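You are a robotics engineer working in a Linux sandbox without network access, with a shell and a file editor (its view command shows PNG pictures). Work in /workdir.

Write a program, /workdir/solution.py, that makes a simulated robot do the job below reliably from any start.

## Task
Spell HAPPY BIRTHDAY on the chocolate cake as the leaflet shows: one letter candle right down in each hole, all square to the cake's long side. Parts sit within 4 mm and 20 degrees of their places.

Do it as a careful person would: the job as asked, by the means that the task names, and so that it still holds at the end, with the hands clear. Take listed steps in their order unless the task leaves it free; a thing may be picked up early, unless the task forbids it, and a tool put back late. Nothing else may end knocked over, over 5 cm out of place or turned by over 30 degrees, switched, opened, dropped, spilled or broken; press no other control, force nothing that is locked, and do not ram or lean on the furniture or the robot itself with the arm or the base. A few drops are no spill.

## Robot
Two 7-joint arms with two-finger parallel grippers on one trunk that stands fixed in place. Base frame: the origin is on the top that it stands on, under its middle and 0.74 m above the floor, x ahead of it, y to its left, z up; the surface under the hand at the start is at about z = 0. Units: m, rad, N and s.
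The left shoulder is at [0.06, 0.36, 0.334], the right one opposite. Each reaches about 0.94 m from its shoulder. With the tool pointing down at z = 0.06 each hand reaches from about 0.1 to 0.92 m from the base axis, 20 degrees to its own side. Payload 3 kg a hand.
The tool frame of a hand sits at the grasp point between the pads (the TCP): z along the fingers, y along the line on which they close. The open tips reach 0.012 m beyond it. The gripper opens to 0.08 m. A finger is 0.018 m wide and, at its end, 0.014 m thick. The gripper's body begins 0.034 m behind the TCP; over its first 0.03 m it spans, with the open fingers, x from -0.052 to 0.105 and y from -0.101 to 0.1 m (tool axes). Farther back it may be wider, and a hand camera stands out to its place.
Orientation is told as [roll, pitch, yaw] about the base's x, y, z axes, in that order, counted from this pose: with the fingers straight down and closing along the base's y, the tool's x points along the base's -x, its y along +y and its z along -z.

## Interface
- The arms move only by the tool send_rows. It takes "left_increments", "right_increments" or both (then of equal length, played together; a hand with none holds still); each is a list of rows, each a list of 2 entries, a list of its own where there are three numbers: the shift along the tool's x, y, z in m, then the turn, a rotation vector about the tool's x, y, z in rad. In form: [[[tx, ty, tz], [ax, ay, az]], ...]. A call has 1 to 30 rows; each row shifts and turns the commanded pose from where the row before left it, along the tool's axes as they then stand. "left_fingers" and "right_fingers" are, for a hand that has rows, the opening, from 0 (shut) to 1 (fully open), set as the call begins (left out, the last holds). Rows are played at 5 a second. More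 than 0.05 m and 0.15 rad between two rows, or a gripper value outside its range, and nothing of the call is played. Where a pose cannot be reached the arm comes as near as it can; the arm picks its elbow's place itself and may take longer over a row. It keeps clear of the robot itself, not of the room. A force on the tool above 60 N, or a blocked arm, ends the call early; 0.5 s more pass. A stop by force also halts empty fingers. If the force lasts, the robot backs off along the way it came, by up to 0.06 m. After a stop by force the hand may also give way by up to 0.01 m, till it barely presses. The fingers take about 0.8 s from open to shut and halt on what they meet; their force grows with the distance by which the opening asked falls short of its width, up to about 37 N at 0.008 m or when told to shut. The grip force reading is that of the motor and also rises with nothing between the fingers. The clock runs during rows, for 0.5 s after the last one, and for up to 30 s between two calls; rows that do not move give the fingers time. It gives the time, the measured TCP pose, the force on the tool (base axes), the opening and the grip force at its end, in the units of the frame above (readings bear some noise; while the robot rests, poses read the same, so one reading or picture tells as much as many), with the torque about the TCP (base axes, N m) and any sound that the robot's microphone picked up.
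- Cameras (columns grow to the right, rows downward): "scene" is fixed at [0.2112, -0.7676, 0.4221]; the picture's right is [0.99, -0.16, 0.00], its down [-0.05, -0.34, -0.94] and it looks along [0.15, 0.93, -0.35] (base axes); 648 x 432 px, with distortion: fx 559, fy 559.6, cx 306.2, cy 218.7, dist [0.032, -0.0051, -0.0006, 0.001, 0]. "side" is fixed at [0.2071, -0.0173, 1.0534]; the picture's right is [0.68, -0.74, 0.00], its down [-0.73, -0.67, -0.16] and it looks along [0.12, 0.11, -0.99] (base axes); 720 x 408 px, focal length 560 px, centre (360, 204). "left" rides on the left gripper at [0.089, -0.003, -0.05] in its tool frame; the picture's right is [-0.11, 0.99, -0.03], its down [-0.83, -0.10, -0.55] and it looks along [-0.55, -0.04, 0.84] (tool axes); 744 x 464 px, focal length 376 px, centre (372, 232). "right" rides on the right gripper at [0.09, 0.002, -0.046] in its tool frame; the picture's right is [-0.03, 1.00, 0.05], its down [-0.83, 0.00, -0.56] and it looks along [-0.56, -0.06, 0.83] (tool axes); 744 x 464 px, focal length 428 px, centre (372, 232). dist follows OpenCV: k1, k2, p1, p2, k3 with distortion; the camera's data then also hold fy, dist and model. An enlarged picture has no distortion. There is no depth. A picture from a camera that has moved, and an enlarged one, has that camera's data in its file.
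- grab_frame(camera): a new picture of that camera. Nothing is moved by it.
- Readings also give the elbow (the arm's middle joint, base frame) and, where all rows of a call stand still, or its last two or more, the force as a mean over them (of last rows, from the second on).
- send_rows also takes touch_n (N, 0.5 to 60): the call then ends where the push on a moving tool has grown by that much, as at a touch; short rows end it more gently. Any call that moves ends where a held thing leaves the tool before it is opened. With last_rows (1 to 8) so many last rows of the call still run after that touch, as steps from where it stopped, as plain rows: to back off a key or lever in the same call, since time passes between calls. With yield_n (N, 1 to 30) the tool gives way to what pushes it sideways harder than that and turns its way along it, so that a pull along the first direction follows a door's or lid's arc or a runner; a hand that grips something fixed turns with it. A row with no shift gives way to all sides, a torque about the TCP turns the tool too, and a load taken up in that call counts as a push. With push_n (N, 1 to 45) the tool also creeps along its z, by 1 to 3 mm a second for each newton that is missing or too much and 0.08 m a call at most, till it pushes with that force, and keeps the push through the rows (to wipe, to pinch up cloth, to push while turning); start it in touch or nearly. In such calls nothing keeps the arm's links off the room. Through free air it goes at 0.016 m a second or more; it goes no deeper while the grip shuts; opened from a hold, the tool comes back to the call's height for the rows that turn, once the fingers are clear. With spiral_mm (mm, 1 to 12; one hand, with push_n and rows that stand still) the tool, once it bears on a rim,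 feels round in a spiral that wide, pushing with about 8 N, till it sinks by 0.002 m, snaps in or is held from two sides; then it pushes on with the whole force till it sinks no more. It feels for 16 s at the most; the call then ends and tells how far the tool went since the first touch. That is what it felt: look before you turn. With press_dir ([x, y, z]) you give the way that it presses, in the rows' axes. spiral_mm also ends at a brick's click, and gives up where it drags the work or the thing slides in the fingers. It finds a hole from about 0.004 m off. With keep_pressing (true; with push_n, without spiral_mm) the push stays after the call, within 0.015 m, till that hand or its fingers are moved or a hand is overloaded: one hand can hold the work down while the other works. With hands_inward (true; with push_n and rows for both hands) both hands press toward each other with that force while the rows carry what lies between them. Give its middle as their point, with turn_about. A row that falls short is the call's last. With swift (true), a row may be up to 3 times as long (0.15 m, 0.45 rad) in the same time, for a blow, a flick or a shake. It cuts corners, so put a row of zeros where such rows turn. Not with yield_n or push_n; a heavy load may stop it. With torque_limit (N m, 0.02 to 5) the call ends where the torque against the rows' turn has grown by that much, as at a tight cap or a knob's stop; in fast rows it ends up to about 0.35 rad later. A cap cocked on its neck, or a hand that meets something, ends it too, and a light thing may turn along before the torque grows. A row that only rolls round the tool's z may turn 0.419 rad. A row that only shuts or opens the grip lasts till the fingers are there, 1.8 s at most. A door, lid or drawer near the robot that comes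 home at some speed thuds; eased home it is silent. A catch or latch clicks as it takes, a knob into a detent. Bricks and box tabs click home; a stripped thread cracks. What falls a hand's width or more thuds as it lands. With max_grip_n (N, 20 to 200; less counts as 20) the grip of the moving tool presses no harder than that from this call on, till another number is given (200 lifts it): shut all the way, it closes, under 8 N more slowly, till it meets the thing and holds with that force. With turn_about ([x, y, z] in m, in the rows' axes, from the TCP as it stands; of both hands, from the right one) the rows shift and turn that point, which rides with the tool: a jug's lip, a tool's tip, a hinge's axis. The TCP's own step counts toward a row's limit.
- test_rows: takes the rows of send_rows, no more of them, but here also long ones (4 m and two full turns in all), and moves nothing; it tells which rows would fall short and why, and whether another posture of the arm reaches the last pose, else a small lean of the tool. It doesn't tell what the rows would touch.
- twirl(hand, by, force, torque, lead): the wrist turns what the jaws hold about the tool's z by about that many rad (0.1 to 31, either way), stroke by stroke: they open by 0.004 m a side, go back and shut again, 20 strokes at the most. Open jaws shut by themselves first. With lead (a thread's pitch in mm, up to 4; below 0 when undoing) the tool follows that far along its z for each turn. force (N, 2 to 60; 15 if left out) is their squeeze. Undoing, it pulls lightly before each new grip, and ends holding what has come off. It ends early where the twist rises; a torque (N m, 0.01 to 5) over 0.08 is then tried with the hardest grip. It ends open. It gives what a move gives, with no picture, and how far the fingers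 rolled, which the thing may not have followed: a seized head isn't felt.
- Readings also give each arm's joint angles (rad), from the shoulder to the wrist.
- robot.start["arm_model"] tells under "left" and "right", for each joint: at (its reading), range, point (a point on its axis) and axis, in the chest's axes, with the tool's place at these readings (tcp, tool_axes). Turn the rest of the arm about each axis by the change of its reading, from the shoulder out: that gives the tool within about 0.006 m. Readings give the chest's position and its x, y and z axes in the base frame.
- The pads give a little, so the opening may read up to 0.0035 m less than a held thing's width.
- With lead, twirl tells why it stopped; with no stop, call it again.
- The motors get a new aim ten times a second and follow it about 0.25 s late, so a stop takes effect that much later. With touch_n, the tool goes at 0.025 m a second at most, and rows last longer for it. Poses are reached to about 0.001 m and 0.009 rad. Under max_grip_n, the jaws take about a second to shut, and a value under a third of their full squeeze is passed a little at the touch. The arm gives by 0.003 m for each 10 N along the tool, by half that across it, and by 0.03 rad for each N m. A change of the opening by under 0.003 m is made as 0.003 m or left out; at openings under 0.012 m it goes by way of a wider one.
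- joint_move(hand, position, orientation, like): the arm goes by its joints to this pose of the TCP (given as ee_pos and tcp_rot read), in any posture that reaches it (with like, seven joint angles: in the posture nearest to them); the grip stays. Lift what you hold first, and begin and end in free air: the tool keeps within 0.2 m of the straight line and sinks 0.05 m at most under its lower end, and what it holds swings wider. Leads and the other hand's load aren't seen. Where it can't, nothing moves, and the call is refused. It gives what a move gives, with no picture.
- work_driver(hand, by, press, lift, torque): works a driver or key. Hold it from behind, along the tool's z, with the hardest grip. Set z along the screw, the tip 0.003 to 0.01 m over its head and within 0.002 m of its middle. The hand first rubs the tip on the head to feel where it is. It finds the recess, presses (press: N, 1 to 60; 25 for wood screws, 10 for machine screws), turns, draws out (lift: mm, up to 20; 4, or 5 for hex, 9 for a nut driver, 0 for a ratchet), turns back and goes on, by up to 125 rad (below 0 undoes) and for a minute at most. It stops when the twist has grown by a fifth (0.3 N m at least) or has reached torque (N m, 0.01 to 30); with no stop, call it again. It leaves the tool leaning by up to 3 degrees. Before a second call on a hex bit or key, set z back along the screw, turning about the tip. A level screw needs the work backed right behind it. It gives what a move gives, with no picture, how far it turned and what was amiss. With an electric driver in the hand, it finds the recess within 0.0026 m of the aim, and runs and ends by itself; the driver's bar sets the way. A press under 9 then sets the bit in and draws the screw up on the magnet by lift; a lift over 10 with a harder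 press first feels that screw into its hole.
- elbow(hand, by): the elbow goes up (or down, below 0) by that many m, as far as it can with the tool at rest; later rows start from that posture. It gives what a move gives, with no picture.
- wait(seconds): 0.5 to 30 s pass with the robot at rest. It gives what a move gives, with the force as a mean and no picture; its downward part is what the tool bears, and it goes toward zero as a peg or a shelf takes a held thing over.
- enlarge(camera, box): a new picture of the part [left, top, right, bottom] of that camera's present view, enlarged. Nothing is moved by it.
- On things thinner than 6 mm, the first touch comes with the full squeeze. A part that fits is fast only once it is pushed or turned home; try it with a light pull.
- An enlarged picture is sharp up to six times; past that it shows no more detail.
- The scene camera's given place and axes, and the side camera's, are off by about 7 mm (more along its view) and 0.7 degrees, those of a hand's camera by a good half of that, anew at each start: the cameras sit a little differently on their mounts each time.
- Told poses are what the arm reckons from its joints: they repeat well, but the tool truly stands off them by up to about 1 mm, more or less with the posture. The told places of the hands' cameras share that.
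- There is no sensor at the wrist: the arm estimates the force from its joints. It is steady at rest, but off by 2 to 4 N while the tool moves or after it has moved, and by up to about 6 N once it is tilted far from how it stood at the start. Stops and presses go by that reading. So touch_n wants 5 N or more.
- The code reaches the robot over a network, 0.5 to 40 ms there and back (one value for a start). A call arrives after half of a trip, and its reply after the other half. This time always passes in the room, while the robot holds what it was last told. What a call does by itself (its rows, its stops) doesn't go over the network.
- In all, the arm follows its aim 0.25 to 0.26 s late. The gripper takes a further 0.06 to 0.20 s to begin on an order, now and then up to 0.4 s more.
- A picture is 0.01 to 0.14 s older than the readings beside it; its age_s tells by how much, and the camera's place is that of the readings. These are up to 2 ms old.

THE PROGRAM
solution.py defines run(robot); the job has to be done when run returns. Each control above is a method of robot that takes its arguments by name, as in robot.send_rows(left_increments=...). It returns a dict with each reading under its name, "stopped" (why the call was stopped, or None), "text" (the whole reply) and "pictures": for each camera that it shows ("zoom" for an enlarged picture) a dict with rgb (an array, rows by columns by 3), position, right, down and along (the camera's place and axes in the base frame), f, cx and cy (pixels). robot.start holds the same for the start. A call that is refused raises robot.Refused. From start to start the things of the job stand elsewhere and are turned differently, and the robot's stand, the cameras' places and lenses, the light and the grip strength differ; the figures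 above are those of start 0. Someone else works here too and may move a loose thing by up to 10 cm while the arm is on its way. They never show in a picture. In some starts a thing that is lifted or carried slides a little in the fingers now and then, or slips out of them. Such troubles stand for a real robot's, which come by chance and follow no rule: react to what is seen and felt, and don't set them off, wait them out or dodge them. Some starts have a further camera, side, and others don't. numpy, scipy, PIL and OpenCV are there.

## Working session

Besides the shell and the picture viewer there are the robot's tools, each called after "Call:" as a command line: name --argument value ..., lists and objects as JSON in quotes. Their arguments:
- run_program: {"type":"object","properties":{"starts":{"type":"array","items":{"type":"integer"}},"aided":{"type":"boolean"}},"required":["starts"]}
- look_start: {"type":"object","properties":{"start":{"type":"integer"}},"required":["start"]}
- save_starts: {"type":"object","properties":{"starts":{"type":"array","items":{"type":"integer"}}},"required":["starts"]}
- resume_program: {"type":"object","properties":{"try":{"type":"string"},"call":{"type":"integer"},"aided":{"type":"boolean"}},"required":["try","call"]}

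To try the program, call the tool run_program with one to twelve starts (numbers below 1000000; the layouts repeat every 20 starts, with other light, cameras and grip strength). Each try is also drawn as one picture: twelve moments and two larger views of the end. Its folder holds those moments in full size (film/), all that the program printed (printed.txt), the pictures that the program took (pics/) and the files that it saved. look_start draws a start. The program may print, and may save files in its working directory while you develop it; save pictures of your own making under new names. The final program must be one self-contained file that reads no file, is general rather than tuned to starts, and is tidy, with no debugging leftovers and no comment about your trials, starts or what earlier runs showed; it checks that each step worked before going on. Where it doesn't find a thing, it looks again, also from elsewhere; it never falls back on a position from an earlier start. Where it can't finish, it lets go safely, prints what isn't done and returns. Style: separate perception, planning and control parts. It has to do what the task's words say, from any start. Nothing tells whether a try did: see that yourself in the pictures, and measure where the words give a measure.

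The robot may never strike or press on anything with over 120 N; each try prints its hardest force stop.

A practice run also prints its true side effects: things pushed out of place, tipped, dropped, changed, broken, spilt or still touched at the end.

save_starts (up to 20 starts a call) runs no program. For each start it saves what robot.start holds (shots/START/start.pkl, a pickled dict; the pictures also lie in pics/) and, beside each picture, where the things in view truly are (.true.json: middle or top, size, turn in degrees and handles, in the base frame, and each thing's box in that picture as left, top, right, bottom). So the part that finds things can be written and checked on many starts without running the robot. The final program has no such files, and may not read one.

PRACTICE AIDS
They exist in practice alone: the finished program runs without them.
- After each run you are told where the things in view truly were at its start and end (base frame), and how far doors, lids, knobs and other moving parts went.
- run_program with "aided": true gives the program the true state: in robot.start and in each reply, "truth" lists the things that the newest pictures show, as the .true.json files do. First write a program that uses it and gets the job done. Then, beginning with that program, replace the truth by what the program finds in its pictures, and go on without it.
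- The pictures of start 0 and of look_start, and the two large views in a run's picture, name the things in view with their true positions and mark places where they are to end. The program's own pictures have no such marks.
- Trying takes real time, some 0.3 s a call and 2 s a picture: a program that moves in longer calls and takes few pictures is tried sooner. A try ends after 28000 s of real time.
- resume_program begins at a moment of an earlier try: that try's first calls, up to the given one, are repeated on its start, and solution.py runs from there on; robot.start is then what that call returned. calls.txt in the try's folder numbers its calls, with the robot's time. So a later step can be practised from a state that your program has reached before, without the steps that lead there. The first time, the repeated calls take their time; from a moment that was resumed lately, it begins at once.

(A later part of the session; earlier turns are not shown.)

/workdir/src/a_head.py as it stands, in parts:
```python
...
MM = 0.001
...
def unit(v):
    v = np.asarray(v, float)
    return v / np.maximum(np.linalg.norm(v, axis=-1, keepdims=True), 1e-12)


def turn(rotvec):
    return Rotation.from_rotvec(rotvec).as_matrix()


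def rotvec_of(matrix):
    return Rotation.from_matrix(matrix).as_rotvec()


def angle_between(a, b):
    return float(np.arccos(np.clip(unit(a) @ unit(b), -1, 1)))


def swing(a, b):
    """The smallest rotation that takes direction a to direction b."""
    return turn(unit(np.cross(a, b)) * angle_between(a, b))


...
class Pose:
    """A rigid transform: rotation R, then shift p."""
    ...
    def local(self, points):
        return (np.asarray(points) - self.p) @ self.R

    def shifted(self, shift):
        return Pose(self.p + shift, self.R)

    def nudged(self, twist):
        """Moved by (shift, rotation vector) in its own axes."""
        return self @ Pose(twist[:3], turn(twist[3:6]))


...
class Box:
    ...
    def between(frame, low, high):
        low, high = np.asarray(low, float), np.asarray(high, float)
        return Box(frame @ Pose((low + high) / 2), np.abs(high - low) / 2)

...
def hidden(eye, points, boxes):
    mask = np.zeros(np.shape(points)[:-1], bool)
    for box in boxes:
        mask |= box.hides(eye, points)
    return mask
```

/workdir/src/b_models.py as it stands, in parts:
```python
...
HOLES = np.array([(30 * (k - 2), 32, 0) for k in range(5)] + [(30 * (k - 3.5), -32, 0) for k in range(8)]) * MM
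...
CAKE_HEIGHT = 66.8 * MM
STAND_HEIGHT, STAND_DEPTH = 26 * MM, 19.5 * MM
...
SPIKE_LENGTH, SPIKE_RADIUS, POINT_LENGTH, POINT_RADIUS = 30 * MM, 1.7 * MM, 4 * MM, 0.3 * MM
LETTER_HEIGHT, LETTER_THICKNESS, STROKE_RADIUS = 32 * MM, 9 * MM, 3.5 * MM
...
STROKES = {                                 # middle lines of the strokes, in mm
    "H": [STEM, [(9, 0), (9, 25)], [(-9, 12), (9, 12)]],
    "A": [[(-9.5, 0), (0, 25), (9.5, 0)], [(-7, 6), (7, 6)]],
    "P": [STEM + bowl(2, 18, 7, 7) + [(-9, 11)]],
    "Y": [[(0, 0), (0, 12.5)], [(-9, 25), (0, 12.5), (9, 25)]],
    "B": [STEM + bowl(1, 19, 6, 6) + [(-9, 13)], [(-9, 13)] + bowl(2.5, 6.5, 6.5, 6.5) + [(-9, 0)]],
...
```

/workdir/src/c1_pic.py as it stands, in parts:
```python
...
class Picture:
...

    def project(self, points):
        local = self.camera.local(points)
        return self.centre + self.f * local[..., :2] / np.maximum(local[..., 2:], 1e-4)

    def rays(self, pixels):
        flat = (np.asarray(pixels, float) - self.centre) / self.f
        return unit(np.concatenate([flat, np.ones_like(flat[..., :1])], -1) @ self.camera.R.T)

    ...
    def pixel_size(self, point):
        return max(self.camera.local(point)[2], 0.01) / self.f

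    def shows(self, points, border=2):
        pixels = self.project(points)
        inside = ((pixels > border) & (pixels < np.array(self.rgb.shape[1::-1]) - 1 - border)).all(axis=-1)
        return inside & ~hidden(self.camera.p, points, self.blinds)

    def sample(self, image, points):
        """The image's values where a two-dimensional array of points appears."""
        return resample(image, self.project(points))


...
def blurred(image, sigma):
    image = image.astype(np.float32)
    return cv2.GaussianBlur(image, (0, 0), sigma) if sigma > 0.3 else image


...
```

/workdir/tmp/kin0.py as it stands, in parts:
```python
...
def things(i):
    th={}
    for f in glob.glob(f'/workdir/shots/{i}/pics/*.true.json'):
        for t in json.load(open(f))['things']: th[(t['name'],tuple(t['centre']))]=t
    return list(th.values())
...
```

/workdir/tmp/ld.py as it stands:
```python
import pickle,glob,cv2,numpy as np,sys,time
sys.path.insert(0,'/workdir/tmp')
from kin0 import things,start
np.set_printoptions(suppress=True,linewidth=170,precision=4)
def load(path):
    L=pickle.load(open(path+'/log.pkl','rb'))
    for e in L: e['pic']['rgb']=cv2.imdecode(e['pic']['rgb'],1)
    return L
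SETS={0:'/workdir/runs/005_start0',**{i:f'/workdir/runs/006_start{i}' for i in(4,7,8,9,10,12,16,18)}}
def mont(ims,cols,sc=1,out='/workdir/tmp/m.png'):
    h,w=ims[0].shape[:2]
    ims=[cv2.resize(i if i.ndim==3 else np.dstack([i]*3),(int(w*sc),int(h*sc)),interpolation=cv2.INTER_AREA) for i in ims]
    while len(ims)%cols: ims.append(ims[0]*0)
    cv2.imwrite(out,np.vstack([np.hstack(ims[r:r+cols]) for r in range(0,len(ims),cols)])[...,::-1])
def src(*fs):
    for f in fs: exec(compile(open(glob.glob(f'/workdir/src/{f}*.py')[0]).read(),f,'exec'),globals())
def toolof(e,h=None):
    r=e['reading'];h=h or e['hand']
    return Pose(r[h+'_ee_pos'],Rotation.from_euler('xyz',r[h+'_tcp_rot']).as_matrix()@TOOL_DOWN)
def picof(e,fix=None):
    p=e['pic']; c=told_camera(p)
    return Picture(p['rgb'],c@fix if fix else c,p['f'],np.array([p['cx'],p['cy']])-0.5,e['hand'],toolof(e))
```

View /workdir/tmp/m.png

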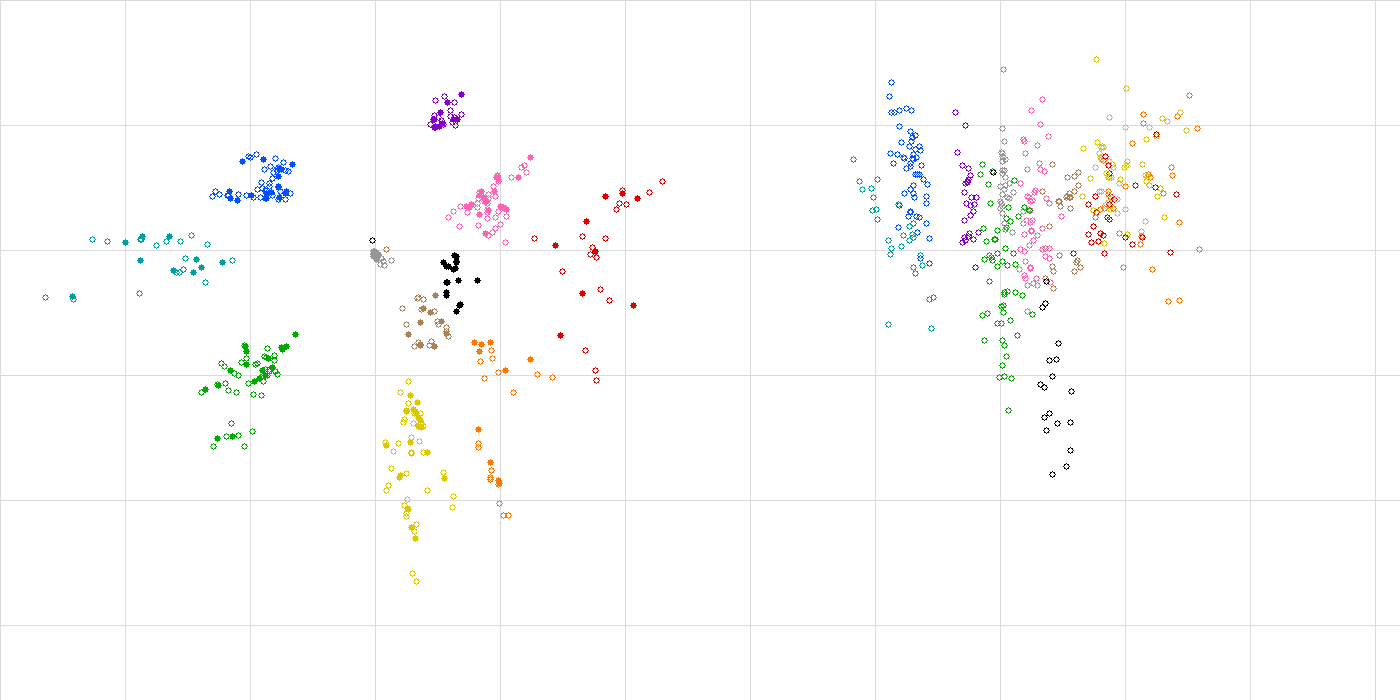

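```bash
cd /workdir && cat >> src/b_models.py <<'E'
SYMMETRIC = "HAYIT"                         # these read the same from both sides

# Colours as (log red/green, log blue/green). The white D counts as grey.
COLOURS = {"H": (0.47, 0.19), "A": (0.15, -0.85), "P": (-0.45, 0.26), "Y": (-0.5, -0.52), "B": (0.5, -0.62),
           "I": (0.27, 0.54), "R": (0.92, 0.02), "T": (-0.85, -0.04), "D": (0.0, 0.0),
           "wood": (0.21, -0.3), "chocolate": (0.32, -0.08)}


class Shape:
    """The solid of one letter candle."""

    def __init__(self, letter, scale):
        self.letter, self.scale = letter, scale
        self.radius, self.half_thickness = STROKE_RADIUS * scale, LETTER_THICKNESS * scale / 2
        self.length = (SPIKE_LENGTH + LETTER_HEIGHT) * scale
        self.middle = (SPIKE_LENGTH + LETTER_HEIGHT / 2) * scale * Z
        lines = [np.array([(u * MM, 0, v * MM + SPIKE_LENGTH + STROKE_RADIUS) for u, v in line]) * scale
                 for line in STROKES[letter]]
        self.corners = np.unique(np.vstack(lines), axis=0)
        self.segments = np.array([pair for line in lines for pair in zip(line, line[1:])])
        self.half_width = self.corners[:, 0].max() + self.radius
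        circle = np.array([(np.cos(t), 0, np.sin(t)) for t in np.arange(20) * np.pi / 10])
        disc = np.vstack([circle * self.radius + side * self.half_thickness * Y for side in (-1, 1)])
        self.pieces = (self.segments[:, :, None] + disc).reshape(len(self.segments), -1, 3)
        rim = [(corner, normal) for corner in self.corners for normal in circle]
        for a, b in self.segments:
            count = int(np.linalg.norm(b - a) / (1.1 * MM)) + 1
            rim += [(a + (b - a) * (k + 0.5) / count, side * unit(np.cross(b - a, Y)))
                    for k in range(count) for side in (-1, 1)]
        bases, normals = np.array(rim).transpose(1, 0, 2)
        outer = self.on_outline(bases + self.radius * normals)
        self.rim, self.rim_normals = (bases + self.radius * normals)[outer], normals[outer]

    def on_outline(self, points):
        a, span = self.segments[:, 0], self.segments[:, 1] - self.segments[:, 0]
        t = np.clip(np.sum((points[:, None] - a) * span, -1) / np.sum(span ** 2, -1), 0, 1)
        return np.linalg.norm(points[:, None] - a - t[..., None] * span, axis=-1).min(1) > 0.995 * self.radius

    def letter_edges(self, eye):
        """Points where the letter's surface turns away from the eye, with their outward directions."""
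        points, tangents, outward = [], [], []
        for side in (-1, 1):
            rim = self.rim + side * self.half_thickness * Y
            edge = (np.sum((eye - rim) * self.rim_normals, 1) > 0) != (side * eye[1] > self.half_thickness)
            points.append(rim[edge])
            tangents.append(np.cross(self.rim_normals[edge], Y))
            outward.append(self.rim_normals[edge] + side * Y)
            normals = side * unit(np.cross(eye - self.corners, Y))
            outer = self.on_outline(self.corners + self.radius * normals)
            for depth in np.linspace(-0.8, 0.8, 7) * self.half_thickness:
                points.append((self.corners + self.radius * normals)[outer] + depth * Y)
                tangents.append(np.tile(Y, (outer.sum(), 1)))
                outward.append(normals[outer])
        points = np.vstack(points)
        normals = unit(np.cross(np.vstack(tangents), eye - points))
        return points, normals * np.sign(np.sum(normals * np.vstack(outward), 1, keepdims=True))

    def spike_edges(self, eye):
        heights = np.r_[np.linspace(0.1, 0.9, 8) * POINT_LENGTH, np.linspace(POINT_LENGTH + MM, SPIKE_LENGTH, 26)]
        radii = np.interp(heights, [0, POINT_LENGTH], [POINT_RADIUS, SPIKE_RADIUS])[:, None] * self.scale
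        taper = np.where(heights < POINT_LENGTH, (SPIKE_RADIUS - POINT_RADIUS) / POINT_LENGTH, 0)[:, None]
        axis = heights[:, None] * self.scale * Z
        toward = unit(eye * [1, 1, 0])
        lean = np.clip(taper * (eye - axis)[:, 2:] / max(eye @ toward, MM), -0.95, 0.95)
        radial = np.vstack([lean * toward + side * np.sqrt(1 - lean ** 2) * np.cross(Z, toward) for side in (-1, 1)])
        twice = (2, 1)
        return np.tile(axis, twice) + np.tile(radii, twice) * radial, unit(radial - np.tile(taper, twice) * Z)


@dataclass(eq=False)
class Candle:
    shape: Shape
    pose: Pose
    colour: np.ndarray

    @property
    def letter(self):
        return self.shape.letter

    @property
    def middle(self):
        return self.pose(self.shape.middle)

    @property
    def upright(self):
        return self.pose.R[2, 2] > 0.9

    def box(self, margin=0.0, wick=0.0):
        half = np.array([self.shape.half_width, self.shape.half_thickness, LETTER_HEIGHT * self.shape.scale / 2]) + margin
        return Box.between(self.pose, self.shape.middle - half, self.shape.middle + half + wick * Z)

    def turned(self, rotvec):
        """Its pose after a turn about the letter's middle, in its own axes."""
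        R = self.pose.R @ turn(rotvec)
        return Pose(self.middle - R @ self.shape.middle, R)


@dataclass
class Cake:
    pose: Pose
    scale: float

    @property
    def holes(self):
        return self.pose(HOLES * self.scale)

    @property
    def table_height(self):
        return self.pose.p[2] - CAKE_HEIGHT * self.scale

    def box(self):
        """The cake up to the top of its piped border."""
        return Box.between(self.pose, np.array([-0.141, -0.088, -CAKE_HEIGHT]) * self.scale,
                           np.array([0.141, 0.088, 0.006]) * self.scale)


E
cat > src/c3_candle.py <<'E'
# ======================================================================================
# Perception: the pose of a candle
# ======================================================================================

def chroma(rgb):
    level = np.log(rgb + 8.0)
    return level[..., [0, 2]] - level[..., 1:2]


def colour_distance(tints, colour):
    """Distance from a colour, which may appear paler or deeper."""
    colour = np.asarray(colour, np.float32)
    depth = np.clip(tints @ colour / max(colour @ colour, 1e-6), 0.8, 1.35)
    return np.linalg.norm(tints - depth[..., None] * colour, axis=-1)


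def colour_cast(rgb, backgrounds):
    """The shift of all colours in a picture, judged by the backgrounds that it shows."""
    tints = chroma(cv2.resize(rgb, None, fx=0.15, fy=0.15, interpolation=cv2.INTER_AREA)).reshape(-1, 2)
    offsets = (tints[:, None] - np.array(backgrounds)).reshape(-1, 2)
    cast = np.zeros(2)
    for radius in (0.18, 0.14, 0.1):
        near = offsets[np.linalg.norm(offsets - cast, axis=1) < radius]
        if len(near) > 0.05 * len(tints):
            cast = np.median(near, axis=0).clip(-0.14, 0.14)
    return cast


def likeness(tints, colour, rivals):
    """From 0 to 1: how much nearer the tints are to the colour than to any of its rivals."""
    other = np.min([colour_distance(tints, rival) for rival in rivals], axis=0)
    return 0.5 + 0.5 * np.tanh((np.minimum(other, 0.6) - colour_distance(tints, colour)) / 0.07)


@dataclass
class Fit:
    pose: Pose
    support: float          # the share of the letter's outline that the pictures bear out
    spike_support: list     # the same for the spike's point, picture by picture


class CandleView:
    """One picture's evidence on one candle, redrawn as if the camera were aimed at it."""

    STEP = 0.5 * MM

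    def __init__(self, picture, candle, palette, covers, reach):
        self.picture, self.shape, self.colour, self.covers = picture, candle.shape, candle.colour, covers
        self.rivals = [colour for name, colour in palette if name != candle.letter]
        self.not_white = [colour for name, colour in palette if name != "D"]
        self.eye = picture.camera.p
        self.grain = max(picture.pixel_size(candle.middle), 0.12 * MM)
        self.image = blurred(picture.rgb, 0.7 * self.grain / picture.pixel_size(candle.middle))
        distance = np.linalg.norm(candle.middle - self.eye)
        self.margin = int(reach / self.STEP) + 1
        half = self.margin + int(28 * MM / self.STEP)
        aimed = Pose(self.eye, swing(picture.camera.R[:, 2], candle.middle - self.eye) @ picture.camera.R)
        self.closeup = Picture(np.zeros((2 * half + 1,) * 2), aimed, distance / self.STEP, np.array([half, half]))
        plane = self.eye + distance * self.closeup.rays(np.indices(self.closeup.rgb.shape)[::-1].transpose(1, 2, 0))
        vote = 2 * likeness(chroma(picture.sample(self.image, plane)) - picture.cast, self.colour, self.rivals) - 1
        self.vote = (vote * (picture.shows(plane) & ~hidden(self.eye, plane, covers))).astype(np.float32)

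    def silhouette(self, pose):
        mask = np.zeros(self.vote.shape, np.uint8)
        for piece in np.rint(16 * self.closeup.project(pose(self.shape.pieces)).clip(-500, 1500)).astype(np.int32):
            cv2.fillConvexPoly(mask, cv2.convexHull(piece), 1, shift=4)
        return mask

    def agreement(self, pose, shifts):
        """How well the letter's silhouette matches the colours, for each shift of the pose."""
        inner = slice(self.margin, -self.margin)
        mask = self.silhouette(pose)[inner, inner]
        band = cv2.dilate(mask, np.ones((11, 11), np.uint8)) - mask
        stencil = mask / max(mask.sum(), 1) - band / max(band.sum(), 1)
        score = cv2.matchTemplate(self.vote, stencil.astype(np.float32) / 2, cv2.TM_CCORR)
        middle = pose(self.shape.middle)
        offsets = self.closeup.project(middle + shifts) - self.closeup.project(middle) + self.margin
        columns, rows = np.rint(offsets).astype(int).clip(0, 2 * self.margin).T
        return score[rows, columns]

    def edges(self, pose, span, spike):
        """Outline points, their outward directions, how far out the picture's edge lies, and how clear it is."""
        eye = pose.local(self.eye)
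        points, normals = self.shape.spike_edges(eye) if spike else self.shape.letter_edges(eye)
        points, normals = pose(points), normals @ pose.R.T
        beside = self.closeup.sample(self.silhouette(pose).astype(np.float32), (points + (not spike) * MM * normals)[None])[0]
        seen = (beside < 0.3) & self.picture.shows(points, 4) & ~hidden(self.eye, points, self.covers)
        points, normals = points[seen], normals[seen]
        if not seen.any():
            return points, normals, np.zeros(0), np.zeros(0)
        step = self.grain / 2
        side = max(3, int(0.7 * MM / step))
        ticks = np.arange(-int(span / step) - side - 2, int(span / step) + side + 3) * step
        strips = self.picture.sample(self.image, points[:, None] + ticks[:, None] * normals[:, None])
        tints = chroma(strips) - self.picture.cast
        like = likeness(tints, COLOURS["D"], self.not_white) if spike else likeness(tints, self.colour, self.rivals)
        inside, outside = like[:, :-2 * side], like[:, 2 * side:]
        before, after = strips[:, side - 2:-side - 2], strips[:, side + 2:len(ticks) - side + 2]
        contrast = np.linalg.norm(before - after, axis=2) / (strips.mean(axis=(1, 2))[:, None] + 20)
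        if spike:
            plausible = (0.4 + 0.6 * inside) * np.where((before - after).sum(2) > 0, 1, 0.3)
        else:
            plausible = inside * (1 - (0.5 if self.shape.letter == "D" else 0.9) * outside)
        ticks = ticks[side:-side]
        ridge = np.pad((contrast[:, 1:-1] >= contrast[:, :-2]) & (contrast[:, 1:-1] > contrast[:, 2:]), ((0, 0), (1, 1)))
        clarity = ridge * plausible * contrast / (contrast + 0.25)
        best = (clarity * np.exp(-0.5 * (ticks / span) ** 2)).argmax(1).clip(1, len(ticks) - 2)
        rows = np.arange(len(best))
        a, b, c = (contrast[rows, best + k] for k in (-1, 0, 1))
        offsets = ticks[best] + step * np.clip(0.5 * (a - c) / np.minimum(a - 2 * b + c, -1e-6), -1, 1)
        return points, normals, offsets, np.minimum(clarity[rows, best] / 0.2, 1)


def search_candle(views, poses, shifts):
    """Each pose at its best shift, with its score."""
    found = []
    for pose in poses:
        score = np.mean([view.agreement(pose, shifts) for view in views], axis=0)
        found.append((score.max(), pose.shifted(shifts[score.argmax()])))
    return sorted(found, key=lambda entry: -entry[0])


def refine_candle(views, pose, expected, spread, spike_weight=0.0):
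    """Fits the outline to the edges. Spread: how far it may lie from the expected pose, along and about its axes."""
    shape = views[0].shape
    parts = [(False, 1.0)] + [(True, spike_weight)] * (spike_weight > 0)
    for span in np.array([3, 2.5, 2, 1.5, 1.2, 1, 0.8, 0.8]) * MM:
        middle = pose(shape.middle)
        rows, offsets, weights, tolerances = [], [], [], []
        for view, (spike, weight) in product(views, parts):
            points, normals, offset, clarity = view.edges(pose, max(span, 2 * view.grain), spike)
            rows.append(np.c_[normals @ pose.R, np.cross(points - middle, normals) @ pose.R])
            offsets.append(offset)
            weights.append(weight * clarity / (0.6 * MM + view.grain) ** 2)
            tolerances.append(np.full(len(offset), max(span / 4, 0.6 * view.grain)))
        rows, offsets, weights, tolerances = map(np.concatenate, (rows, offsets, weights, tolerances))
        pull = np.r_[(expected(shape.middle) - middle) @ pose.R, rotvec_of(pose.R.T @ expected.R)]
        stiffness = 1 / np.square(spread)
        step = np.zeros(6)
        for slack in (3, 2, 1, 1):
            trust = weights / (1 + ((offsets - rows @ step) / (slack * tolerances)) ** 2)
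            step = np.linalg.solve(rows.T * trust @ rows + np.diag(stiffness), rows.T * trust @ offsets + stiffness * pull)
        R = pose.R @ turn(step[3:])
        pose = Pose(middle + pose.R @ step[:3] - R @ shape.middle, R)

    def borne_out(view, spike):
        points, _, offset, clarity = view.edges(pose, max(1.5 * MM, 3 * view.grain), spike)
        share = clarity * np.exp(-0.5 * (offset / max(0.35 * MM, 0.8 * view.grain)) ** 2)
        return share[pose.local(points)[:, 2] < 3 * POINT_LENGTH] if spike else share

    outline = np.concatenate([borne_out(view, False) for view in views])
    points = [borne_out(view, True) for view in views if spike_weight]
    return Fit(pose, outline.sum() / max(len(outline), 30), [share.sum() / max(len(share), 24) for share in points])


def shift_grid(reach, step):
    return np.array(list(product(*[np.arange(-round(r / step), round(r / step) + 1) * step for r in reach])))


STANDING_SPREAD = (0.01, 0.01, 0.002, 0.04, 0.04, 0.5)


def locate_standing(candle, pictures, palette, covers, reach=8 * MM):
    """Fits an upright candle of unknown heading; gives the fits for its two ways round, the better first."""
    views = [CandleView(picture, candle, palette, covers, reach) for picture in pictures]
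    poses = [Pose(candle.pose.p, turn(Z * np.radians(angle))) for angle in range(0, 360, 15)]
    found = search_candle(views, poses, shift_grid((reach, reach, 0), MM))
    best = found[0][1]
    reverse = next(pose for _, pose in found if pose.R[:, 0] @ best.R[:, 0] < -0.5)
    fits = [refine_candle(views, pose, pose, STANDING_SPREAD) for pose in (best, reverse)]
    return sorted(fits, key=lambda fit: -fit.support)


E
python3 - <<'E'
s=open('/workdir/src/c1_pic.py').read()
s=s.replace("""in view

    def project""","""in view
    cast: tuple = (0.0, 0.0)                        # the shift of its colours

    def project""")
open('/workdir/src/c1_pic.py','w').write(s)
E
cat >> tmp/ld.py <<'E'
def overlay(pic,cand,pose=None,covers=(),size=200,reach=0.03,spike=False,at=None):
    pose=pose or cand.pose; c=replace(cand,pose=pose)
    v=CandleView(pic,c,list(COLOURS.items()) if 'PAL' not in globals() else PAL,list(covers),0.003)
    u=pic.project(c.middle if at is None else at); k=size/(2*reach/pic.pixel_size(c.middle))
    M=np.array([[-k,0,size/2+k*u[0]],[0,-k,size/2+k*u[1]]]); im=cv2.warpAffine(pic.rgb,M,(size,size))
    for sp in [False]+[True]*spike:
        P,N,o,w=v.edges(pose,0.0015,sp)
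        for q,oo,ww in zip(pic.project(P)@M[:,:2].T+M[:,2],o,w):
            cv2.circle(im,tuple(np.rint(q).astype(int).tolist()),0 if size<300 else 1,(0,255,0) if ww>0.5 and abs(oo)<max(0.0005,v.grain) else (255,255,255) if ww>0.5 else (0,0,255),-1)
    return im
E
cat > tmp/t1.py <<'E'
exec(open('/workdir/tmp/ld.py').read()); src('a_','b_','c1','c3')
cal=pickle.load(open('/workdir/tmp/cal2.pkl','rb')); ims=[]
for i in (4,7,16,18):
    x=cal[i][0]; FIX={'left':Pose().nudged(x[8:14]),'right':Pose().nudged(x[21:27])}; s=x[6]/0.03
    cake=Cake(Pose(*cal[i][1]),s); L=load(SETS[i]); out=[]
    for t in things(i):
        if 'letter' not in t['name']: continue
        h='left' if t['centre'][1]>0.05 else 'right'; k=t['name'][7].upper()
        pics=[picof(e,FIX[h]) for e in L if e['hand']==h and e['tag']=='stand']
        for p in pics: p.cast=colour_cast(p.rgb,[(0,0)])
        c=Candle(Shape(k,s),Pose([t['centre'][0]+0.003,t['centre'][1]-0.002,cake.table_height+(STAND_HEIGHT-STAND_DEPTH)*s]),np.array(COLOURS[k]))
        t0=time.time(); F=locate_standing(c,pics,list(COLOURS.items()),[]); f=F[0]
        yaw=np.degrees(np.arctan2(f.pose.R[1,0],f.pose.R[0,0])); dy=(yaw-t['yaw']+90)%(180 if k in SYMMETRIC else 360)-90
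        out.append(f"{k} {((f.pose(Z*c.shape.length/2)-t['centre'])*1000).round(1)} y{dy:.0f} t{np.degrees(angle_between(f.pose.R[:,2],Z)):.1f} {f.support:.2f}/{F[1].support:.2f}")
        if k in 'BDA': ims+=[overlay(p,c,f.pose) for p in pics]
    print(i,round(time.time()-t0,2),' | '.join(out))
mont(ims,9)
E
python3 tmp/t1.py
```

```text
4 0.17 H [-0.1  0.5 -0.6] y0 t2.8 0.49/0.49 | A [-0.7  1.   0.3] y-1 t2.9 0.86/0.86 | P [-0.6  0.8  0.3] y0 t2.5 0.86/0.42 | P [-0.8  0.4  0.1] y0 t2.9 0.80/0.50 | Y [-0.3  0.5 -0.1] y1 t3.4 0.85/0.85 | B [-0.6  0.4  0.4] y0 t2.2 0.85/0.60 | I [ 0.2  0.4 -0.5] y1 t2.9 0.82/0.82 | R [-1.2  0.5 -0.5] y-0 t1.6 0.21/0.16 | T [-0.3  0.7 -0.1] y-0 t2.7 0.79/0.79 | H [-0.8 -0.  -0.1] y1 t2.1 0.46/0.46 | D [-0.4  0.9 -0.2] y0 t2.0 0.81/0.53 | A [-0.7  1.   0.3] y-0 t2.3 0.81/0.81 | Y [-0.5 -0.2  0.1] y0 t3.3 0.85/0.85
7 0.17 H [ 0.   0.7 -0.6] y-0 t3.0 0.79/0.79 | A [0.3 0.3 0. ] y-0 t2.6 0.79/0.79 | P [-0.8  1.1 -0.3] y-0 t2.6 0.90/0.47 | P [-0.3 -0.2  0.4] y1 t2.5 0.84/0.48 | Y [-0.5 -0.2  0.6] y0 t2.9 0.86/0.86 | B [-0.4  0.2  0.4] y1 t2.2 0.75/0.49 | I [-0.5  0.8 -0.2] y2 t3.0 0.89/0.89 | R [-0.1  0.4  0.3] y-1 t2.2 0.68/0.53 | T [0.7 1.  0.4] y1 t2.0 0.66/0.66 | H [-0.1 -1.   0.5] y1 t2.5 0.40/0.40 | D [-0.5  1.6 -0.7] y0 t2.3 0.91/0.42 | A [-1.4  0.9 -0.3] y0 t2.9 0.87/0.87 | Y [-0.2  0.5  0.4] y-1 t2.5 0.85/0.85
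16 0.17 H [-0.9  0.1  1. ] y0 t2.3 0.83/0.83 | A [-0.1  0.5  0.2] y-0 t2.9 0.92/0.92 | P [-0.3  0.2  1.5] y1 t3.1 0.82/0.46 | P [-0.5  0.5  0.5] y0 t3.0 0.89/0.52 | Y [-0.4  0.5 -0. ] y0 t3.0 0.88/0.88 | B [-1.1  0.8  0.6] y-0 t2.4 0.86/0.66 | I [-1.   0.7  1.3] y1 t2.8 0.79/0.79 | R [-1.2  0.5  1.3] y-0 t2.7 0.82/0.58 | T [0.2 0.3 0.2] y-1 t3.0 0.68/0.68 | H [-0.3  1.1  0.4] y0 t3.0 0.89/0.89 | D [-0.6  0.6  1.2] y-0 t2.3 0.87/0.45 | A [-0.6  0.7  1.6] y0 t2.8 0.91/0.91 | Y [-0.8  0.4  0.3] y-0 t3.1 0.88/0.88
18 0.12 H [0.6 0.1 0.2] y-0 t3.0 0.87/0.87 | A [0.2 0.8 1. ] y0 t2.9 0.83/0.83 | P [0.8 0.3 0.4] y1 t2.4 0.87/0.50 | P [1.6 0.1 0.5] y-0 t1.2 0.66/0.40 | Y [ 0.1 -0.4  0.7] y-1 t2.8 0.79/0.79 | B [-0.3 -0.4 -0.1] y1 t1.8 0.52/0.30 | I [ 0.1 -0.2  0.2] y1 t2.9 0.89/0.89 | R [-0.5 -0.4  0.1] y-0 t2.0 0.87/0.57 | T [0.4 0.6 0.5] y-0 t2.7 0.58/0.58 | H [-0.9  0.4 -0.5] y1 t2.4 0.66/0.66 | D [0.1 0.  0.2] y-0 t1.2 0.90/0.64 | A [0.2 0.7 0.4] y0 t2.5 0.85/0.85 | Y [0.1 0.4 0.1] y1 t2.7 0.84/0.84
```

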